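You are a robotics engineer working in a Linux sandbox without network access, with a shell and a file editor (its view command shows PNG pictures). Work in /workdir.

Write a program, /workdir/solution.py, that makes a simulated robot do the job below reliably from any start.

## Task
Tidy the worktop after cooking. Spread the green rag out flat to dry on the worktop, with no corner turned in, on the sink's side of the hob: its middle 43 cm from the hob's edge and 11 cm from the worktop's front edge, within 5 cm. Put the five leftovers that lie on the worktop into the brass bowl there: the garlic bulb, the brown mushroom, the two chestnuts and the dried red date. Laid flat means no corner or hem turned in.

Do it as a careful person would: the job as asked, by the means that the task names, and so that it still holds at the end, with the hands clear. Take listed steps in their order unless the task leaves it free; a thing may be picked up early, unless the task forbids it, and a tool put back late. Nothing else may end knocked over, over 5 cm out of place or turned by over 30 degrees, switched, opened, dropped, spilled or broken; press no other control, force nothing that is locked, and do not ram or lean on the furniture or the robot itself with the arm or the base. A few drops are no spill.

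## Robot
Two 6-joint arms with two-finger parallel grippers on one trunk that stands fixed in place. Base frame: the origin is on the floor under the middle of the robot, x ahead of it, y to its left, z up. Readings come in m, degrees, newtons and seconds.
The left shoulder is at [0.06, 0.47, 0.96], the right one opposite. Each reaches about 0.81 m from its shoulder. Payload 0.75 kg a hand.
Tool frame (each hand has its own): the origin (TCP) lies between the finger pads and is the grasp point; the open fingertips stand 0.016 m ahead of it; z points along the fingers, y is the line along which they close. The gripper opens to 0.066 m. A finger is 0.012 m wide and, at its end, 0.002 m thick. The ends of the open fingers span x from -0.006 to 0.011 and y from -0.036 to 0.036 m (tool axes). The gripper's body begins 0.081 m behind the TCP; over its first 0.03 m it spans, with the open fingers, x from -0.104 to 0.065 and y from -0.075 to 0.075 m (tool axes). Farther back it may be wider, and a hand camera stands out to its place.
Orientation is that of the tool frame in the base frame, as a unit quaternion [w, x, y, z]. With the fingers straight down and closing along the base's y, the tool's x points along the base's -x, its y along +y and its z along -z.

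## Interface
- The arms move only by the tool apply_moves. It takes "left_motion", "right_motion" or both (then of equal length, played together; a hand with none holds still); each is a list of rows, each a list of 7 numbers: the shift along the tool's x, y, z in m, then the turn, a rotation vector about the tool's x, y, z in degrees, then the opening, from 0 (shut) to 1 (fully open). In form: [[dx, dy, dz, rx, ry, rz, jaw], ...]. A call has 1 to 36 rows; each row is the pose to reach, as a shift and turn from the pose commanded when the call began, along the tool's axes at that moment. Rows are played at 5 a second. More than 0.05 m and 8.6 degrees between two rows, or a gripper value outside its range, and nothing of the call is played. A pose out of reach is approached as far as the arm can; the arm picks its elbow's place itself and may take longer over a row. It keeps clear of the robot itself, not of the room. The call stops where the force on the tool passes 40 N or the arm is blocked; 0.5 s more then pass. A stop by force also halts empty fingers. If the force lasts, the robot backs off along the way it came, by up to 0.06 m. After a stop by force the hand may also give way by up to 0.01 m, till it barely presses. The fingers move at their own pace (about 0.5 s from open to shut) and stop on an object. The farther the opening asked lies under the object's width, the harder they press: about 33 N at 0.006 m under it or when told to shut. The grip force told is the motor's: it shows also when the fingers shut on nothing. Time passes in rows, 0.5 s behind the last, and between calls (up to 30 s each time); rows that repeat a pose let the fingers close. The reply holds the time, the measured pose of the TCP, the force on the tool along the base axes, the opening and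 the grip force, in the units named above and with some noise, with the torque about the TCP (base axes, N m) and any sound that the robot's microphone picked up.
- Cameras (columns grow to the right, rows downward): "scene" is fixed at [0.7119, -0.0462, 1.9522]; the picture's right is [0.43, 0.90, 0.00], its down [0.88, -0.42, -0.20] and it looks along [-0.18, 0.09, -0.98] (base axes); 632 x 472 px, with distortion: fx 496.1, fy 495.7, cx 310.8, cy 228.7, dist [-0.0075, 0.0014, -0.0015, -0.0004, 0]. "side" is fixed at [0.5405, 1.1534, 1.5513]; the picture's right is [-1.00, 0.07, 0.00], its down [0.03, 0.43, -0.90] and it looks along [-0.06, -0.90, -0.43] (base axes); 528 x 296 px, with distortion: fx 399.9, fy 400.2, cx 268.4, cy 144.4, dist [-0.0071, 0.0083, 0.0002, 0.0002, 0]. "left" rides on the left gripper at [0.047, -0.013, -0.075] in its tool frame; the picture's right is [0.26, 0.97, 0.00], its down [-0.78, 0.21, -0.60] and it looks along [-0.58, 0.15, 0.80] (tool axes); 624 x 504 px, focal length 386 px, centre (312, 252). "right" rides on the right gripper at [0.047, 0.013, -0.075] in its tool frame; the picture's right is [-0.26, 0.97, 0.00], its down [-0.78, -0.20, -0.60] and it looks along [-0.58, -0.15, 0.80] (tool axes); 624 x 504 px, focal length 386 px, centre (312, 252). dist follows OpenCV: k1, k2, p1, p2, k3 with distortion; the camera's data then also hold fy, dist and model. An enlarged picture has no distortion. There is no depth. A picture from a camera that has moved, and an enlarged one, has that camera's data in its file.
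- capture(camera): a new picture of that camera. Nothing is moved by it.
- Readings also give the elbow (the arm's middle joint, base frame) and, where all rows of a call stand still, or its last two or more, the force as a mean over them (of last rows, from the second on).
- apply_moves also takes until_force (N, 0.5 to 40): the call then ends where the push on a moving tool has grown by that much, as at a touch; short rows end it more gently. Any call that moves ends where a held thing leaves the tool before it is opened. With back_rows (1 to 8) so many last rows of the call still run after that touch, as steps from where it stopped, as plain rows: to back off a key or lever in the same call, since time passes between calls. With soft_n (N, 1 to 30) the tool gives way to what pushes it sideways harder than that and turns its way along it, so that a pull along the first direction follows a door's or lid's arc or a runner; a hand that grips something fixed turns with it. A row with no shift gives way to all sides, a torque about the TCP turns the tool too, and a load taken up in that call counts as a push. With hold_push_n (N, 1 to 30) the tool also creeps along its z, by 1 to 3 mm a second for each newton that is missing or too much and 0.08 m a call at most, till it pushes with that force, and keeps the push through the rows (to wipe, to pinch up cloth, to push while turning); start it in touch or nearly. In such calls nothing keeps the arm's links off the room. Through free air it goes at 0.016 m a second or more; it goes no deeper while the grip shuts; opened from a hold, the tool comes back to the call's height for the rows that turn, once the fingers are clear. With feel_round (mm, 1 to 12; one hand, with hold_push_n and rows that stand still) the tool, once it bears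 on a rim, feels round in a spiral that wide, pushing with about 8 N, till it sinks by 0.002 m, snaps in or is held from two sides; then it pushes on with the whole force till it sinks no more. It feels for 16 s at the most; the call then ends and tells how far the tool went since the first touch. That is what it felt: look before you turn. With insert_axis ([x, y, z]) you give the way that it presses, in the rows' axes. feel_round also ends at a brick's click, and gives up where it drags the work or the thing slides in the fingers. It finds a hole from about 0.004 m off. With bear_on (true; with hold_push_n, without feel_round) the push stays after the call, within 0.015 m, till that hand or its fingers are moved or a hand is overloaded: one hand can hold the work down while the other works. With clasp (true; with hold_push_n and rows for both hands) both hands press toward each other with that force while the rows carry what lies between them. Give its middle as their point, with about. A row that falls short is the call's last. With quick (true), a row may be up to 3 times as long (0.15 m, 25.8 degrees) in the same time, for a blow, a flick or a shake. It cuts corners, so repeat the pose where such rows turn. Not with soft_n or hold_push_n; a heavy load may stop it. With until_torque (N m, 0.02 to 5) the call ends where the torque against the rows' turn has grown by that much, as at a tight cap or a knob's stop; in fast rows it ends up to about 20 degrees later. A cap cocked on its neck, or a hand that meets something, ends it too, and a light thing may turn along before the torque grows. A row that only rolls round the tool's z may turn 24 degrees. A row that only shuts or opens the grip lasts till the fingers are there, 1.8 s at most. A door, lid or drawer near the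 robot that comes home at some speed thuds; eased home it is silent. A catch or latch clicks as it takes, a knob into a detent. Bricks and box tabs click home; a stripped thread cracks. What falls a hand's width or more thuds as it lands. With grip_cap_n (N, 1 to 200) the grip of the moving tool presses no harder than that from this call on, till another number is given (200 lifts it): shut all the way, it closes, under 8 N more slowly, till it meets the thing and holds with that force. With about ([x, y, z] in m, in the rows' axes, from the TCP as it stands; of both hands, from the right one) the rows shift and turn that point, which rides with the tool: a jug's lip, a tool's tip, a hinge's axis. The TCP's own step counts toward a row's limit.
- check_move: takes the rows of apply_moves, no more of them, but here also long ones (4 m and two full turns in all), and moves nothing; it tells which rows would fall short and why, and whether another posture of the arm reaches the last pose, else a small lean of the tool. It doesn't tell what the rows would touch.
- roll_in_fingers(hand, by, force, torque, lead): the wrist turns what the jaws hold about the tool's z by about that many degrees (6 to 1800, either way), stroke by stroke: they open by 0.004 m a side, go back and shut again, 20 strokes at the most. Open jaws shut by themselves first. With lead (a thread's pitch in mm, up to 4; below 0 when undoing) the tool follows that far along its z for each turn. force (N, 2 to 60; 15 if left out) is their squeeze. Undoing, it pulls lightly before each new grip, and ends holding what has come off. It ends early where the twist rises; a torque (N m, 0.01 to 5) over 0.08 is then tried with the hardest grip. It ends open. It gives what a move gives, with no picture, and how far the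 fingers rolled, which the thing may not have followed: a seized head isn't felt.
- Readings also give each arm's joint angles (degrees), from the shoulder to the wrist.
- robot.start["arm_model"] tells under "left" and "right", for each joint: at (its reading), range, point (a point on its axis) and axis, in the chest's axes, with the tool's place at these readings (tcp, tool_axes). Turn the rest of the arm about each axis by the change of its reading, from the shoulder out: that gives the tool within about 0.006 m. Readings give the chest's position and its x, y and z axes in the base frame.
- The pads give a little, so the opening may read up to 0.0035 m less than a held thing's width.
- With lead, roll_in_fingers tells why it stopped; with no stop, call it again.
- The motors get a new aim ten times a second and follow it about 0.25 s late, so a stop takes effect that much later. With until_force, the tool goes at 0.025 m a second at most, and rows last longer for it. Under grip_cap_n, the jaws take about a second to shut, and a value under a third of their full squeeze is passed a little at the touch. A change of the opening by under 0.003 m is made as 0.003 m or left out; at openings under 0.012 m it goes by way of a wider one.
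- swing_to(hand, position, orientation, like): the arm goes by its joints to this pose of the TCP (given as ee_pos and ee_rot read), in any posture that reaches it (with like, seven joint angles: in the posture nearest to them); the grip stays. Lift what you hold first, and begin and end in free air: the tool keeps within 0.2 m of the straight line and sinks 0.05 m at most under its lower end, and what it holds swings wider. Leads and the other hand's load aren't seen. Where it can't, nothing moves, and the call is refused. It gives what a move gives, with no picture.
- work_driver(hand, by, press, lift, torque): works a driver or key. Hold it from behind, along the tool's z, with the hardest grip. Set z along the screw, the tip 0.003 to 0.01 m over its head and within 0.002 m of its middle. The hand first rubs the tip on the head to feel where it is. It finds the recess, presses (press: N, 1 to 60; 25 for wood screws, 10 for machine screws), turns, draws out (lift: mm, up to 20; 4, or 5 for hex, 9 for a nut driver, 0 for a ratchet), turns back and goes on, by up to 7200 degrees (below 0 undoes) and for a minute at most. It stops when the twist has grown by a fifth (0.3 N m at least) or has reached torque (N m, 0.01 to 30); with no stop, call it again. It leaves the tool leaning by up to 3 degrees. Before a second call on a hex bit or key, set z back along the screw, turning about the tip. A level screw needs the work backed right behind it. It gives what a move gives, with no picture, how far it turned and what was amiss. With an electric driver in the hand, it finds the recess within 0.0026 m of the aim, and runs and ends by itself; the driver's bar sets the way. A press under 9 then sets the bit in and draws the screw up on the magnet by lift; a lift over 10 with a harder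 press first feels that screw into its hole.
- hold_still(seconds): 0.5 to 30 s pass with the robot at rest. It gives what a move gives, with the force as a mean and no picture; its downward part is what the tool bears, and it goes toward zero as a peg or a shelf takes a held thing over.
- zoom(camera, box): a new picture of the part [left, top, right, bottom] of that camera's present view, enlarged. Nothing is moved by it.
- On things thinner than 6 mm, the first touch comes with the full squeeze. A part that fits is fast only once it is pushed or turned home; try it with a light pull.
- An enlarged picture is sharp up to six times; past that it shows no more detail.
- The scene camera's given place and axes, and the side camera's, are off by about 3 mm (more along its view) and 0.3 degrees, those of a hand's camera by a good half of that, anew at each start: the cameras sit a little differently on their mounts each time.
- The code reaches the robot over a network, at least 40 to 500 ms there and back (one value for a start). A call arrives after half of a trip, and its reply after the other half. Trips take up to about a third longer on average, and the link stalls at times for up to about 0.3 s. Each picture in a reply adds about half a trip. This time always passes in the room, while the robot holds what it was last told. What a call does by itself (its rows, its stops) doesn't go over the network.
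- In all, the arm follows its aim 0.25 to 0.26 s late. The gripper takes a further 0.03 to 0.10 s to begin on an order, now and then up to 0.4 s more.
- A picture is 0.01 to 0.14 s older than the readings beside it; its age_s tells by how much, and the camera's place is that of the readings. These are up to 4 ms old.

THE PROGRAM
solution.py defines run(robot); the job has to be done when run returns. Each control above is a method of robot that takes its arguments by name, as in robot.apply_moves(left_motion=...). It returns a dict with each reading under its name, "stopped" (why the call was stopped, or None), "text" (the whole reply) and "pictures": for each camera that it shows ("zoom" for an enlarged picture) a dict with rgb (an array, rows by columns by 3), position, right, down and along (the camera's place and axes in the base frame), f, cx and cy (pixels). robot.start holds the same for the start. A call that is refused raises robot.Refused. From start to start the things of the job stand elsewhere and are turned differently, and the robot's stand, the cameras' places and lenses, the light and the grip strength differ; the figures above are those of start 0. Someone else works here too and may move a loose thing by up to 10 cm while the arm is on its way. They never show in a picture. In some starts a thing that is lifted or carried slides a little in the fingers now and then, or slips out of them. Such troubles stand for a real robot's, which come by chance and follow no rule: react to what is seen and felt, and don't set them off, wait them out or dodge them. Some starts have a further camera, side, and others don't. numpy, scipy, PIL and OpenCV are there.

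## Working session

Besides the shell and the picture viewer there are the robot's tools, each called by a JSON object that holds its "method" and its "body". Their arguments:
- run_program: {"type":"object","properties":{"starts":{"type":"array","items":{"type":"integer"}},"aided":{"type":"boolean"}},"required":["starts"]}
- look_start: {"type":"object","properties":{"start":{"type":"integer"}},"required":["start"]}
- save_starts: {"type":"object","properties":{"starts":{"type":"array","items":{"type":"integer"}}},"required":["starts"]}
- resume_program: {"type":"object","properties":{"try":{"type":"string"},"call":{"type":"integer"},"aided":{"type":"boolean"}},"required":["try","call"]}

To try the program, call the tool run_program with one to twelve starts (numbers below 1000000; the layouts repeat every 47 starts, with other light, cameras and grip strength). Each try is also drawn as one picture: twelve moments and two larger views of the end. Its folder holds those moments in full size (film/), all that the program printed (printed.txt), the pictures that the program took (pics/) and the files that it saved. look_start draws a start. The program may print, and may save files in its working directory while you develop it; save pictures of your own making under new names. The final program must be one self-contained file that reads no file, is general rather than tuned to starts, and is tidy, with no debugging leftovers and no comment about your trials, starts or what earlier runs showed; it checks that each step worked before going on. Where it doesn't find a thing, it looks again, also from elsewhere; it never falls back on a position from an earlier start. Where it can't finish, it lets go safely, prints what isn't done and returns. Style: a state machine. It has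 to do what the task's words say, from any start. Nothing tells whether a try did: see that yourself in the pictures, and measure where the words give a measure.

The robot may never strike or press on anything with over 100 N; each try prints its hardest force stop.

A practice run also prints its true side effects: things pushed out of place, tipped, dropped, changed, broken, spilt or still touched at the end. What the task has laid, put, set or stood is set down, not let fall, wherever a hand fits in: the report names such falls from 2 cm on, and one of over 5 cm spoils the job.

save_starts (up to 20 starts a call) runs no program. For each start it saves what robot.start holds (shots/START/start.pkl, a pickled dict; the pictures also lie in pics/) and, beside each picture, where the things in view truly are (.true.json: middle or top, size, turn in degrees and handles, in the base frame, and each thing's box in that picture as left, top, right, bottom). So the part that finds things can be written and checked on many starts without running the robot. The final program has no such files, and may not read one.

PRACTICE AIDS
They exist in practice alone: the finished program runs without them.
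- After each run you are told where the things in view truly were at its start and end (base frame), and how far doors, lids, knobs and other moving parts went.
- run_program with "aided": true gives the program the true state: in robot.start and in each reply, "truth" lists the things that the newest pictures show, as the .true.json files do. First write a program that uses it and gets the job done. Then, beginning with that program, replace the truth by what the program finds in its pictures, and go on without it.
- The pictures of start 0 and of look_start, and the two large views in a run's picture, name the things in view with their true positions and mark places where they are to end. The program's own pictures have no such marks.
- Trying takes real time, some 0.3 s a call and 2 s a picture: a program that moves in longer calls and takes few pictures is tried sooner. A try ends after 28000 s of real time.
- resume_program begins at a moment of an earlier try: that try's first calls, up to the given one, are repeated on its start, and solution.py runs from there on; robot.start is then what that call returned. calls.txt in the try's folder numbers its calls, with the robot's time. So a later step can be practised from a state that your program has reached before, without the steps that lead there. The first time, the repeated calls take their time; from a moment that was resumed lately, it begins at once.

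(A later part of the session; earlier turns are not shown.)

```bash
cd /workdir; ls; cat mk.sh; wc -l src/*; ./mk.sh; cat src/e_plan.py
```

```text
__pycache__
exp
geo.py
kin.py
lib.py
mk.sh
montage.py
pics
reg.py
runs
shots
solution.py
src
start0
t_bowl.py
t_bowl2.py
t_col.py
t_col2.py
t_fr.py
t_fr2.py
t_fr3.py
t_fr4.py
t_h.py
t_margin.py
t_mos.py
t_pink.py
t_plan.py
t_reg.py
t_reg2.py
t_rel.py
t_see.py
t_shape.py
t_slide.py
t_stress.py
t_tips.py
t_w.py
t_wb.py
v
#!/bin/bash
# development build: the library parts, the debugging helpers and one experiment
cd /workdir; cat $(ls src/[a-y]_*.py) src/z_debug.py "$@" > solution.py; python3 -m py_compile solution.py
  190 src/a_geometry.py
  291 src/b_sight.py
   79 src/c_speckles.py
  223 src/d_arm.py
  319 src/e_plan.py
  259 src/f_job.py
   50 src/z_debug.py
 1411 total

# ---------------------------------------------------------------- choosing poses

FINGER = ([-0.016, 0.000, 0.025, 0.048],        # at these distances behind the TCP:
          [-0.002, -0.009, -0.020, -0.029],     # a finger's least x,
          [0.008, 0.013, 0.021, 0.028],         # its greatest x
          [0.002, 0.010, 0.022, 0.028])         # and its thickness
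TIP = np.array([0.008, 0.0, 0.016])             # the fingertips' lower edge when the tool leans
# Where on the pads a thing's waist may lie, and what it costs to hold it that near their ends.
HOLDS = np.array([[0.002, 0.0, 0.001], [0.003, 0.0, 0.0045], [0.004, 0.0, 0.008], [0.002, 0.0, 0.011]])
HOLD_COSTS = np.array([0.0, 0.3, 0.8, 2.5])
HAND_BODY = np.vstack([np.transpose(combinations(*spans)) for spans in (
    ([-0.028, 0.0, 0.03], np.linspace(-0.075, 0.075, 15), [-0.065]),        # rail
    ([0.045, 0.068], np.linspace(-0.027, 0.027, 6), [-0.066, -0.095]),      # camera
    ([-0.104, -0.07], [-0.03, 0.0, 0.03], [-0.081]),                        # bracket
    ([0.045], [-0.03, -0.01, 0.01, 0.03], [-0.11, -0.13]))])                # wrist
MARGINS = {0.003: np.inf, 0.006: 1.2, 0.010: 0.4}   # what it costs to come closer than this to a thing
MOST_COST = 18                                      # of a grasp that is still tried
TILTS = np.r_[0:48:4, 48:65:2]
DELAYS = {DATE: 0, CHESTNUT: 1, MUSHROOM: 12, GARLIC: 24}    # big things had better go into the bowl last


def hand_points(opening):
    """Points on the outside of a gripper, in its tool frame."""
    points = []
    for back in np.linspace(-0.016, 0.056, 11):
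        low, high, thickness = (np.interp(back, FINGER[0], values) for values in FINGER[1:])
        points += [(x, side * (opening / 2 + out * thickness), -back) for side in (-1, 1)
                   for x, out in ((low, 0), (low, 1), ((low + high) / 2, 1), (high, 1), (high, 0.5), (high, 0))]
    return np.vstack([points, HAND_BODY])


def cheapest(costs, count=1):
    """The indices of the lowest finite costs."""
    order = np.argsort(costs)[:count]
    return order[np.isfinite(costs[order])]


class Relief:
    """How high things stand over each place of the worktop."""

    def __init__(self, scene, without=()):
        sheet = self.sheet = scene.sheet
        # Unknown things may stand on whatever isn't bare worktop, such as the hob.
        heights = np.where(depths(~scene.bare & scene.on_top) * sheet.cell > 0.06, 0.2, 0.0)
        heights = np.maximum(heights, HOB_HEIGHT * (scene.on_top & (scene.worktop.measured(sheet.xy)[..., 1] < 0.002)))
        radii = sheet.distances(scene.bowl.centre)
        heights[radii < BOWL.outer] = np.interp(radii[radii < BOWL.outer], *BOWL_INSIDE)
        heap = tuple(sheet.index(scene.heap).T)
        heights[heap] = np.maximum(heights[heap], HEAP_TOP)
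        for thing in scene.things + scene.gathered:
            if thing is not scene.bowl and thing not in without:
                kind, depth = thing.kind, depths(sheet.filled(thing.outline))
                dome = np.sqrt(1 - (1 - depth / max(depth.max(), 1)) ** 2)
                heights = np.maximum(heights, (thing.base + kind.waist + dome * (kind.height - kind.waist)) * (depth > 0))
                if kind in (MUSHROOM, GARLIC):
                    stalk = sheet.distances(thing.centre) < 0.01
                    heights[stalk] = np.maximum(heights[stalk], thing.base + (STEM_TOP if kind is MUSHROOM else 0.048))
        self.grids = {0: np.float32(heights)}

    def grid(self, margin):
        if margin not in self.grids:
            heights = self.grids[0]
            things = np.float32((heights + margin) * (heights > RAG.height + 0.001))
            self.grids[margin] = np.maximum(heights, cv2.dilate(things, disc(round(margin / self.sheet.cell))))
        return self.grids[margin]

    def lifts(self, places, axes, points, margins):
        """For each margin, how far each pose must be raised for these points of the tool to be clear."""
        world = places[:, None] + points @ np.swapaxes(axes, 1, 2)
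        floors = self.sheet.read(np.dstack([self.grid(margin) for margin in margins]), world[..., :2])
        return (TOP + floors - world[..., 2:]).max(axis=1).T

    def crowding(self, places, axes, points):
        """The cost of how close these poses bring the points to anything."""
        short = self.lifts(places, axes, points, MARGINS) > 0.0001
        return sum(np.where(too_close, cost, 0) for too_close, cost in zip(short, MARGINS.values()))

    def route(self, poses, points, height):
        """The way through these poses, raised where it must be to keep the points high and clear."""
        legs, way = [], [0.0]
        for start, goal in zip(poses, poses[1:]):
            span = max(length((goal[0] - start[0])[:2]), 0.1 * length(rotation_vector(goal[1] @ start[1].T)))
            parts = np.linspace(0, 1, int(span / 0.006) + 2)
            legs.append(between(start, goal, parts))
            way += list(way[-1] + span * parts)
        (places, axes), way = map(np.concatenate, zip(*legs)), np.array(way[1:])
        lowest = (points @ np.swapaxes(axes, 1, 2))[..., 2].min(axis=1)
        least = np.max([places[:, 2], places[:, 2] + self.lifts(places, axes, points, [0.012])[0], TOP + height - lowest], axis=0)
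        least = np.max(least - 1.5 * np.abs(way - way[:, None]), axis=1)
        places[:, 2] = np.minimum(np.maximum.accumulate(least), np.maximum.accumulate(least[::-1])[::-1])
        return list(zip(places, axes))


@dataclass
class Grasp:
    arm: Arm
    thing: Thing
    pose: tuple
    yaw: float
    tilt: float
    width: float
    opening: float
    cost: float

    def in_tool(self, points):
        return (points - self.pose[0]) @ self.pose[1]

    def load(self):
        """The corners of a box round the held thing, where it is now."""
        kind, (place, axes) = self.thing.kind, self.arm.pose
        middle = place + axes @ self.in_tool(above(self.thing.centre, self.thing.base + kind.height / 2))
        return middle + np.transpose(combinations(*[[-kind.outer, kind.outer]] * 3))

    @property
    def loosened(self):
        return min(self.width + 0.011, FULL_OPENING)


@dataclass
class Transfer:
    """A grasp and the pose in which to let go, in the bowl or on the worktop."""
    grasp: Grasp
    release: tuple
    into_bowl: bool
    cost: float


@dataclass
class Slide:
    """The poses between which two fingertips, pressed on the rag, move it."""
    arm: Arm
    start: tuple
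    end: tuple
    laid: Thing


class Planner:
    """Searches the poses that an arm reaches for those that keep best clear of everything."""

    PRESS_OPENING = 0.05

    def __init__(self, scene, arms, failures):
        self.scene, self.arms, self.failures = scene, arms, failures
        self.bowl_arm = min(arms, key=lambda arm: arm.distance(scene.bowl.centre))

    @staticmethod
    def strain(arm, places, axes, tilts):
        """The cost of a stretched arm, a straight wrist and a leaning or twisted tool."""
        stretch, bend = arm.posture(places, axes)
        twist = (bearing(axes[..., 1]) - 90 - arm.bearing(places) + 180) % 360 - 180
        cost = ((np.maximum(stretch - 0.555, 0) / 0.019) ** 2 + np.maximum(22 - bend, 0) / 3 + (twist / 120) ** 2
                + (tilts / 38) ** 2 + np.maximum(tilts - 48, 0) / 10)
        return np.where((stretch < MOST_STRETCH) & (bend > 14), cost, np.inf)

    def grasps(self, arm, thing, relief):
        """The best grasp of a thing for each tilt of the tool, cheapest first."""
        if thing.stem is None:
            outline, waist, floor = traced(thing.outline, 60), thing.base + thing.kind.waist, thing.base
        else:
            outline, waist, floor = circle(thing.stem, STEM_RADIUS), STEM_TOP - 0.007, MUSHROOM.height + 0.002
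        centre = centroid(outline)
        floor = max(floor, relief.sheet.read(relief.grid(0), circle(centre, 0.004)).max()) + 0.0005
        yaws, tilts, holds = combinations(arm.bearing(centre) + np.arange(-102, 103, 6), TILTS, range(len(HOLDS)))
        forward, sideways = heading(yaws), heading(yaws + 90)
        ahead, aside = forward @ (outline - centre).T, sideways @ (outline - centre).T
        widths = np.ptp(aside, axis=1)
        # The pads meet the outline at its outermost points, which should face each other.
        first, second = (np.average(ahead, axis=1, weights=np.exp(side * aside / 0.0008)) for side in (1, -1))
        xy = (centre + forward * np.clip((first + second) / 2, -0.004, 0.004)[:, None]
              + sideways * (aside.max(axis=1) - widths / 2)[:, None])
        axes = tool_axes(yaws, tilts)
        places = above(xy, waist) - np.einsum("nij,nj->ni", axes, HOLDS[holds])
        rise = np.maximum(TOP + floor - (places + axes @ TIP)[:, 2], 0)
        places[:, 2] += rise
        base_cost = (self.strain(arm, places, axes, tilts) + HOLD_COSTS[holds] + (rise / 0.0012) ** 2
                     + ((first - second) / (0.3 * widths)) ** 2 + (widths - widths.min()) / 0.012)
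        for failed in self.failures:
            if thing.lies_like(failed.thing):
                base_cost += 1.5 + 3 * (failed.arm is arm) * (heading(failed.yaw) @ forward.T > 0.95)
        found = []
        for room in (0.012, 0.009, 0.006):
            openings = np.minimum(np.round((widths + 2 * room) / 0.003) * 0.003, FULL_OPENING)
            costs = base_cost + (0.0055 / np.maximum((openings - widths) / 2, 1e-4)) ** 3
            for opening in np.unique(openings):
                chosen = (openings == opening) & (costs < MOST_COST)
                costs[chosen] += relief.crowding(places[chosen], axes[chosen], hand_points(opening))
            found += [Grasp(arm, thing, (places[i], axes[i]), yaws[i], tilts[i], widths[i], openings[i], costs[i])
                      for i in np.flatnonzero(costs < MOST_COST)]
        found.sort(key=lambda grasp: grasp.cost)
        return list({grasp.tilt: grasp for grasp in found[::-1]}.values())

    def releases(self, grasp, spots, height, tilts, relief):
        """The best pose to let go at each spot, reached from this height, and its cost, which grows with the fall."""
        spot, turns, tilts = combinations(np.arange(len(spots)), np.arange(-75, 76, 15), tilts)
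        axes = tool_axes(grasp.arm.bearing(spots[spot]) + turns, tilts)
        thing = grasp.thing
        places = above(spots[spot], height) - axes @ grasp.in_tool(above(thing.centre, thing.base + thing.kind.waist))
        costs = self.strain(grasp.arm, places, axes, tilts) + ((tilts - grasp.tilt) / 40) ** 2
        ok = np.isfinite(costs)
        resting, load_clear = relief.lifts(places[ok], axes[ok], grasp.in_tool(thing.underside()), [0, 0.003])
        hand = hand_points(grasp.loosened)
        lift = np.maximum(np.maximum(load_clear, resting + 0.001), relief.lifts(places[ok], axes[ok], hand, [0.004])[0])
        places[ok, 2] += lift
        fall = np.where(lift - resting < 0.035, lift - resting, np.inf)
        rest = height + resting - thing.kind.waist
        costs[ok] += (fall / 0.012) ** 2 + rest / 0.012 + relief.crowding(places[ok], axes[ok], hand) / 2
        if thing.kind in (DATE, CHESTNUT):      # these roll on from wherever they land
            costs[ok] += np.clip(rest + fall - 0.028, 0, 0.016) / 0.002
        best = np.argmin(costs.reshape(len(spots), -1), axis=1) + np.arange(len(spots)) * (len(spot) // len(spots))
        return costs[best], list(zip(places[best], axes[best]))

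    def into_bowl(self, arm, thing, relief):
        grasps = self.grasps(arm, thing, relief)
        if not grasps:
            return None
        grasp = min(grasps, key=lambda grasp: grasp.cost)
        centre, widest = self.scene.bowl.centre, min(BOWL.outer - 0.006 - thing.kind.outer, 0.032)
        spots = np.vstack([circle(centre, share * widest, count) for share, count in ((0, 1), (0.4, 6), (0.75, 10), (1, 14))])
        costs, poses = self.releases(grasp, spots, 0.06, np.arange(0, 65, 8), relief)
        if thing.kind is MUSHROOM:      # it has to leave room for the garlic
            costs += (widest - length(spots - centre)) / 0.006
        for best in cheapest(costs):
            return Transfer(grasp, poses[best], True, grasp.cost + costs[best])

    def onto_worktop(self, arm, thing, relief, taken):
        """Sets a thing down off the taken cells, where the arm nearest to the bowl gets at it best."""
        scene, sheet = self.scene, self.scene.sheet
        spots = scene.worktop.place(*combinations(np.arange(0.032, 0.25, 0.008), np.arange(0.05, 0.7, 0.008)))
        room = depths((scene.bare | ~scene.on_top) & (relief.grid(0) == 0) & ~taken) * sheet.cell
        spots = spots[(sheet.read(room, spots) > thing.kind.outer + 0.001) & (arm.distance(spots) < 0.735)
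                      & (length(spots - thing.centre) > 0.02)]
        far = np.clip(self.bowl_arm.distance(spots) - 0.58, 0, 0.19) / 0.07
        guesses = far ** 2 + length(spots - scene.bowl.centre) / 0.2 + 0.04 / (scene.worktop.measured(spots)[:, 0] + 0.01)
        order = np.argsort(guesses)
        likely = np.r_[order[:40], order[40:600:8]]
        spots, guesses = spots[likely], guesses[likely]
        options = {}
        for grasp in self.grasps(arm, thing, relief) if len(spots) else []:
            costs, poses = self.releases(grasp, spots, 0.025, [grasp.tilt], relief)
            for spot in np.flatnonzero(costs < 8):
                option = Transfer(grasp, poses[spot], False, grasp.cost + costs[spot] + guesses[spot])
                options[spot] = min(option, options.get(spot, option), key=lambda option: option.cost)
        shortlist = sorted(options, key=lambda spot: options[spot].cost)[:16]
        for spot in shortlist:
            option = options[spot]
            turn = bearing(option.release[1][:, 1]) - 90 - option.grasp.yaw
            onward = self.into_bowl(self.bowl_arm, thing.moved(spots[spot], turn), relief)
            option.cost += (onward.cost if onward else 30) - guesses[spot] / 2
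        return min((options[spot] for spot in shortlist), key=lambda option: option.cost, default=None)

    def next_transfer(self):
        """The next step toward getting a thing into the bowl: straight there, or to a better place first."""
        def score(option):
            return option.cost + DELAYS[option.grasp.thing.kind]

        best = None
        for thing in sorted(self.scene.loose, key=lambda thing: DELAYS[thing.kind]):
            if best and score(best) < DELAYS[thing.kind] + 2:
                break
            relief = Relief(self.scene, without=[thing])
            options = [self.into_bowl(arm, thing, relief) for arm in self.arms]
            if all(option is None or option.cost > 7 for option in options):
                options += [self.onto_worktop(arm, thing, relief, np.zeros_like(self.scene.bare)) for arm in self.arms]
            DEBUG("  options", thing.kind.name, [o and (o.grasp.arm.hand[0], o.into_bowl, round(float(o.grasp.cost), 1), round(float(o.cost), 1)) for o in options])
            best = min(filter(None, [best, *options]), key=score, default=None)
        return best

    def set_aside(self, thing, taken):
        relief = Relief(self.scene, without=[thing])
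        options = [self.onto_worktop(arm, thing, relief, taken) for arm in self.arms]
        return min(filter(None, options), key=lambda option: option.cost, default=None)

    def swept(self, laid):
        """The cells that the rag passes on its way to lie like this."""
        return grown(self.scene.sheet.filled(hull(np.vstack([self.scene.rag.outline, laid.outline]))), 6)

    def in_the_way(self, laid):
        swept = self.swept(laid)
        return [thing for thing in self.scene.loose if self.scene.sheet.read(swept, traced(thing.outline, 24)).any()]

    def next_slide(self):
        """How to slide the rag to its place, or as near to it as the bowl and the arms' reach allow."""
        scene, rag = self.scene, self.scene.rag
        skew = (bearing(scene.worktop.along) - bearing(sides(rag.outline)[1]) + 90) % 180 - 90
        shifts = np.transpose(combinations([-0.01, 0, 0.012, 0.024], [-0.012, 0, 0.012, 0.024]))
        for shift in sorted(shifts, key=length):
            turn = np.clip(skew, -20, 20)
            laid = rag.moved(scene.worktop.place(*(shift + [RAG_FROM_FRONT, RAG_FROM_HOB])), turn)
            if scene.sheet.distances(scene.bowl.centre)[self.swept(laid)].min() < 0.05:
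                continue
            relief = Relief(scene, without=[rag, *self.in_the_way(laid)])
            options = [option for arm in self.arms for option in self.presses(arm, laid, turn, relief)]
            if options:
                return min(options, key=lambda option: option[0])[1]

    def presses(self, arm, laid, turn, relief):
        """The cost of an arm's best way to slide the rag, and that way; pressing ahead of the middle is best."""
        rag = self.scene.rag
        way = bearing(laid.centre - rag.centre)
        ahead, aside, yaws, tilts = combinations(np.arange(0, 0.051, 0.01), np.arange(-0.02, 0.021, 0.01),
                                                 arm.bearing(laid.centre) - turn + np.arange(-30, 31, 10), TILTS[2:])
        offsets = np.outer(ahead, heading(way)) + np.outer(aside, heading(way + 90))
        inset = depths(self.scene.sheet.filled(rag.outline)) * self.scene.sheet.cell
        costs = ((0.035 - ahead) / 0.025) ** 2 + (aside / 0.02) ** 2
        for side in (-1, 1):
            fingers = rag.centre + offsets + side * self.PRESS_OPENING / 2 * heading(yaws + 90)
            costs[self.scene.sheet.read(inset, fingers) < 0.014] = np.inf
        poses = []
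        for part in np.linspace(0, 1, 9):
            axes = tool_axes(yaws + part * turn, tilts)
            xy = rag.centre + part * (laid.centre - rag.centre) + offsets @ heading([part * turn, part * turn + 90])
            poses.append((above(xy, RAG.height) - axes @ TIP, axes))
        costs += np.max([self.strain(arm, *pose, tilts) for pose in poses], axis=0)
        ok = np.isfinite(costs)
        hand = hand_points(self.PRESS_OPENING)
        costs[ok] += np.max([relief.crowding(places[ok] - 0.002 * UP, axes[ok], hand) for places, axes in poses], axis=0)
        return [(costs[i], Slide(arm, *[(places[i], axes[i]) for places, axes in (poses[0], poses[-1])], laid))
                for i in cheapest(costs)]
```

```bash
cd /workdir; cat src/f_job.py
```

```text
# ---------------------------------------------------------------- the job, state by state

def backed_off(pose, distance):
    """The pose drawn back along the way between straight up and the line of the fingers."""
    way = UP - pose[1][:, 2]
    return pose[0] + distance * way / length(way), pose[1]


class Tidying:
    """A state machine: each state does one step, checks it and returns the next state."""

    MOST_STATES, MOST_STOPS, MOST_SLIDES = 170, 12, 6

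    def __init__(self, robot):
        self.robot = robot
        self.arms = [Arm(robot, hand) for hand in HANDS]
        self.worktop = self.sheet = self.scene = self.speckles = None
        self.slide = self.transfer = self.missed = None
        self.delivered, self.slides = Counter(), 0
        self.failures, self.spotted, self.sought = [], [], []

    def run(self):
        state, stops = self.begin, 0
        for _ in range(self.MOST_STATES):
            DEBUG("STATE", state.__name__)
            try:
                state = state()
            except (Halted, self.robot.Refused) as stop:
                print(f"Stopped in {state.__name__}: {stop}")
                state, stops = self.recover, stops + 1
            if state is None or stops > self.MOST_STOPS:
                break
        if state is not None:
            self.break_off()
        undone = self.undone()
        print("Not done: " + "; ".join(undone) + "." if undone else "The rag is laid out and the leftovers are in the bowl.")

    # States

    def begin(self):
        for arm in self.arms:
            self.arm = arm
            arm.rest()
        return self.find_worktop

    def find_worktop(self):
        for camera in ("scene", "scene", "side"):
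            if camera in self.robot.start["pictures"]:
                try:
                    self.worktop = Worktop(self.robot.capture(camera=camera)["pictures"][camera])
                except NotSeen as unseen:
                    print(f"The {camera} camera doesn't show {unseen}.")
                    continue
                corners = self.worktop.area((-0.04, 0.33), (-0.08, 0.8))
                self.sheet = Sheet(corners.min(axis=0), corners.max(axis=0))
                return self.survey
        return None

    def survey(self):
        pictures = [self.robot.capture(camera="scene")["pictures"]["scene"]]
        for start in (-0.02, 0.23, 0.48):
            pixels = project(pictures[0], above(self.worktop.area((-0.025, 0.25), (start, start + 0.27)), 0))
            area = np.clip([pixels.min(axis=0), pixels.max(axis=0)], 0, pictures[0]["rgb"].shape[1::-1])
            pictures.append(self.robot.zoom(camera="scene", box=area.astype(int).ravel().tolist())["pictures"]["zoom"])
        self.scene, self.speckles = Scene(self.worktop, self.sheet, pictures), SpeckleMap(self.sheet, pictures)
        self.spotted = [thing for thing in self.spotted if self.scene.adopt(thing)]
        SHOW(self.scene, pictures)
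        # What lies on the worktop isn't in the bowl, whatever was let go there.
        self.delivered &= Counter({kind: kind.count for kind in LEFTOVERS}) - self.counted()
        for arm in self.arms:
            if arm.sighted_at is None:
                arm.look(self.speckles)
        return self.search if set(self.missing()) - set(self.sought) else self.decide

    def search(self):
        """Looks with the hands' cameras for what the scene camera doesn't show."""
        for from_hob in (0.08, 0.22, 0.36, 0.5, 0.64):
            lookout = above(self.worktop.place(-0.06, from_hob), 0.2), tool_axes(bearing(self.worktop.inward), 0)
            arm = min(self.arms, key=lambda arm: arm.distance(lookout[0]))
            if arm is not self.arm:
                self.arm.rest()
            self.arm = arm
            arm.move(lookout, pace=0.04, jaw=FULL_OPENING)
            picture = arm.look(self.speckles)
            for thing in Scene(self.worktop, self.sheet, [picture]).things:
                if thing.kind in self.missing() and in_full_view(thing, picture) and self.scene.adopt(thing):
                    self.spotted.append(thing)
                    DEBUG("spotted", thing.kind.name, thing.centre.round(3), length(np.array(sides(thing.outline))).round(3))
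            if not self.missing():
                break
        self.sought = self.missing()
        self.arm.rest()
        return self.survey

    def decide(self):
        if self.scene.bowl is None:
            return None
        planner = Planner(self.scene, self.arms, self.failures)
        self.slide = self.transfer = None
        if self.scene.rag and self.slides < self.MOST_SLIDES and self.rag_miss() > (0.015 if self.slides < 2 else 0.03):
            self.slide = planner.next_slide()
        if self.slide:
            in_the_way = planner.in_the_way(self.slide.laid)
            if not in_the_way:
                return self.slide_rag
            self.transfer = planner.set_aside(in_the_way[0], planner.swept(self.slide.laid))
        self.transfer = self.transfer or planner.next_transfer()
        return self.pick if self.transfer else None

    def slide_rag(self):
        """Presses two fingertips on the rag and draws it along; the next survey tells where it got to."""
        slide, self.arm = self.slide, self.slide.arm
        DEBUG("PLAN slide", self.arm.hand, slide.start[0].round(3), slide.end[0].round(3), "tilt", np.degrees(np.arccos(-slide.end[1][2, 2])).round())
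        # The soft arm presses by aiming under the rag, a little deeper at each further go.
        press = 0.009 + 0.001 * self.slides
        self.slides += 1
        if self.approach(self.scene.rag, slide.start, Planner.PRESS_OPENING):
            self.arm.move(slide.start, raised(slide.start, -press), pace=0.005, touching=True)
            DEBUG("press miss", ((self.arm.pose[0] - slide.start[0]) * 1000).round(1))
            self.arm.move(raised(slide.end, -press), pace=0.008, touching=True)
            DEBUG("slide miss", ((self.arm.pose[0] - slide.end[0]) * 1000).round(1))
        return self.withdraw

    def pick(self):
        grasp, self.arm = self.transfer.grasp, self.transfer.grasp.arm
        DEBUG("PLAN", grasp.thing.kind.name, self.arm.hand, "bowl" if self.transfer.into_bowl else "worktop", "at", grasp.pose[0].round(3), "yaw", round(grasp.yaw), "tilt", grasp.tilt, "width", round(grasp.width, 3), "open", round(grasp.opening, 3), "cost", round(grasp.cost, 1), round(self.transfer.cost, 1), "release", self.transfer.release[0].round(3), "tilt", np.degrees(np.arccos(-self.transfer.release[1][2, 2])).round())
        self.failures.append(grasp)
        if not self.approach(grasp.thing, grasp.pose, grasp.opening):
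            self.failures.pop()
            return self.withdraw
        if self.arm.settle(grasp.pose, 0.002) > 0.007:
            print(f"The fingers don't get down round the {grasp.thing.kind.name}.")
            return self.withdraw
        self.arm.grip(0.0, grip_cap_n=grasp.thing.kind.grip)
        if not self.arm.holds():
            print(f"The {grasp.thing.kind.name} isn't between the fingers.")
            return self.recover
        self.failures.pop()
        grasp.pose, grasp.width = self.arm.pose, self.arm.opening + 0.002
        return self.carry

    def carry(self):
        arm, grasp, release = self.arm, self.transfer.grasp, self.transfer.release
        points = np.vstack([hand_points(grasp.width), grasp.in_tool(grasp.thing.underside())])
        lowest = (release[0] + points @ release[1].T)[:, 2].min() - TOP
        goal = raised(release, max(0.012, (BOWL.height + 0.008 - lowest) * self.transfer.into_bowl))
        # The way leads in from the front edge at once, so that nothing is carried over the drop.
        (place,), (axes,) = between(arm.pose, release, [0.3])
        inward = max(0.0, (0.075 if self.transfer.into_bowl else 0.04) - self.worktop.measured(place[:2])[0])
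        via = arm.within_reach(above(place[:2] + inward * self.worktop.inward, 0.02), axes), axes
        relief = Relief(self.scene, without=[grasp.thing])
        arm.move(*relief.route([arm.pose, via, (above(goal[0][:2], 0.02), goal[1])], points, 0.012), goal, pace=0.02)
        return self.place if arm.holds() and length(arm.pose[0] - goal[0]) < 0.025 else self.recover

    def place(self):
        arm, transfer = self.arm, self.transfer
        picture = arm.look(self.speckles)
        if transfer.into_bowl and not still_there(self.scene.bowl, picture, transfer.grasp.load()):
            print("The bowl isn't where it was.")
            return self.recover
        arm.move(raised(transfer.release, 0.008), pace=0.01)
        if arm.settle(transfer.release, 0.006) > 0.02 or not arm.holds():
            return self.recover
        arm.grip(transfer.grasp.loosened)
        self.delivered[transfer.grasp.thing.kind] += transfer.into_bowl
        self.transfer = None
        return self.withdraw

    def recover(self):
        """After a step that failed: takes a held thing back to where it lay, or frees the hand."""
        transfer, self.transfer = self.transfer, None
        if transfer and self.arm.holds() and transfer.release is not transfer.grasp.pose:
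            self.failures.append(transfer.grasp)
            self.transfer = Transfer(transfer.grasp, transfer.grasp.pose, False, 0.0)
            return self.carry
        if transfer and self.arm.jaw == 0 and length(self.arm.pose[0][:2] - self.scene.bowl.centre) < BOWL.outer:
            self.delivered[transfer.grasp.thing.kind] += 1
        self.let_go()
        return self.withdraw

    def withdraw(self):
        self.park()
        return self.survey if self.worktop else self.begin

    # Steps that states share

    def approach(self, thing, pose, jaw):
        """Takes the hand close to a pose at a thing, unless its camera shows that the thing has gone."""
        if thing in self.spotted:
            self.spotted.remove(thing)
        lookout = backed_off(pose, 0.07)
        route = Relief(self.scene).route([self.arm.pose, lookout], hand_points(jaw), 0.02)
        self.arm.move(*route, lookout, pace=0.04, jaw=jaw)
        picture, missed, self.missed = self.arm.look(self.speckles), self.missed, None
        # A thing that was missed here, and then seen here again from above, hasn't gone.
        if not (missed and thing.lies_like(missed)) and not still_there(thing, picture):
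            print(f"The {thing.kind.name} isn't where it was.")
            self.missed = thing
            return False
        self.arm.move(backed_off(pose, 0.03), backed_off(pose, 0.012), pace=0.012)
        return True

    def let_go(self):
        """Opens the hand, after lowering what it holds until that rests on something."""
        arm = self.arm
        place, axes = arm.pose
        if arm.holds() and self.worktop:
            inward = max(0.0, 0.03 - self.worktop.measured(place[:2])[0])
            for height in np.arange(place[2] - TOP, 0.012, -0.006):
                goal = above(place[:2] + inward * self.worktop.inward, height)
                arm.move((goal, axes), pace=0.01, touching=True)
                if arm.pose[0][2] - goal[2] > 0.007:
                    break
        if arm.jaw == 0:
            arm.grip(min(arm.opening + 0.012, FULL_OPENING))

    def park(self):
        arm = self.arm
        place, axes = backed_off(arm.pose, 0.03)
        clear = arm.within_reach(above(place[:2], max(0.09, place[2] - TOP + 0.01)), axes), axes
        arm.move(raised(arm.pose, 0.008), (place, axes), clear, pace=0.015)
        arm.rest()

    def break_off(self):
        for step in (self.let_go, self.park):
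            try:
                step()
            except (Halted, self.robot.Refused) as stop:
                print(f"Stopped in {step.__name__}: {stop}")

    # What is known

    def counted(self):
        return Counter(thing.kind for thing in self.scene.things)

    def missing(self):
        known = self.counted() + self.delivered
        return [kind for kind in (RAG, BOWL, *LEFTOVERS) if known[kind] < kind.count]

    def rag_miss(self):
        return length(self.scene.rag.centre - self.worktop.place(RAG_FROM_FRONT, RAG_FROM_HOB))

    def undone(self):
        if self.scene is None:
            return ["nothing is tidied"]
        undone = [f"a {kind.name} can't be found" for kind in self.missing()]
        undone += [f"a {thing.kind.name} still lies on the worktop" for thing in self.scene.loose]
        if self.scene.rag and self.rag_miss() > 0.045:
            undone.append(f"the rag lies {100 * self.rag_miss():.0f} cm from its place")
        if self.scene.rag and not lies_flat(self.scene.rag):
            undone.append("the rag doesn't lie flat")
        return undone


def run(robot):
    Tidying(robot).run()
```

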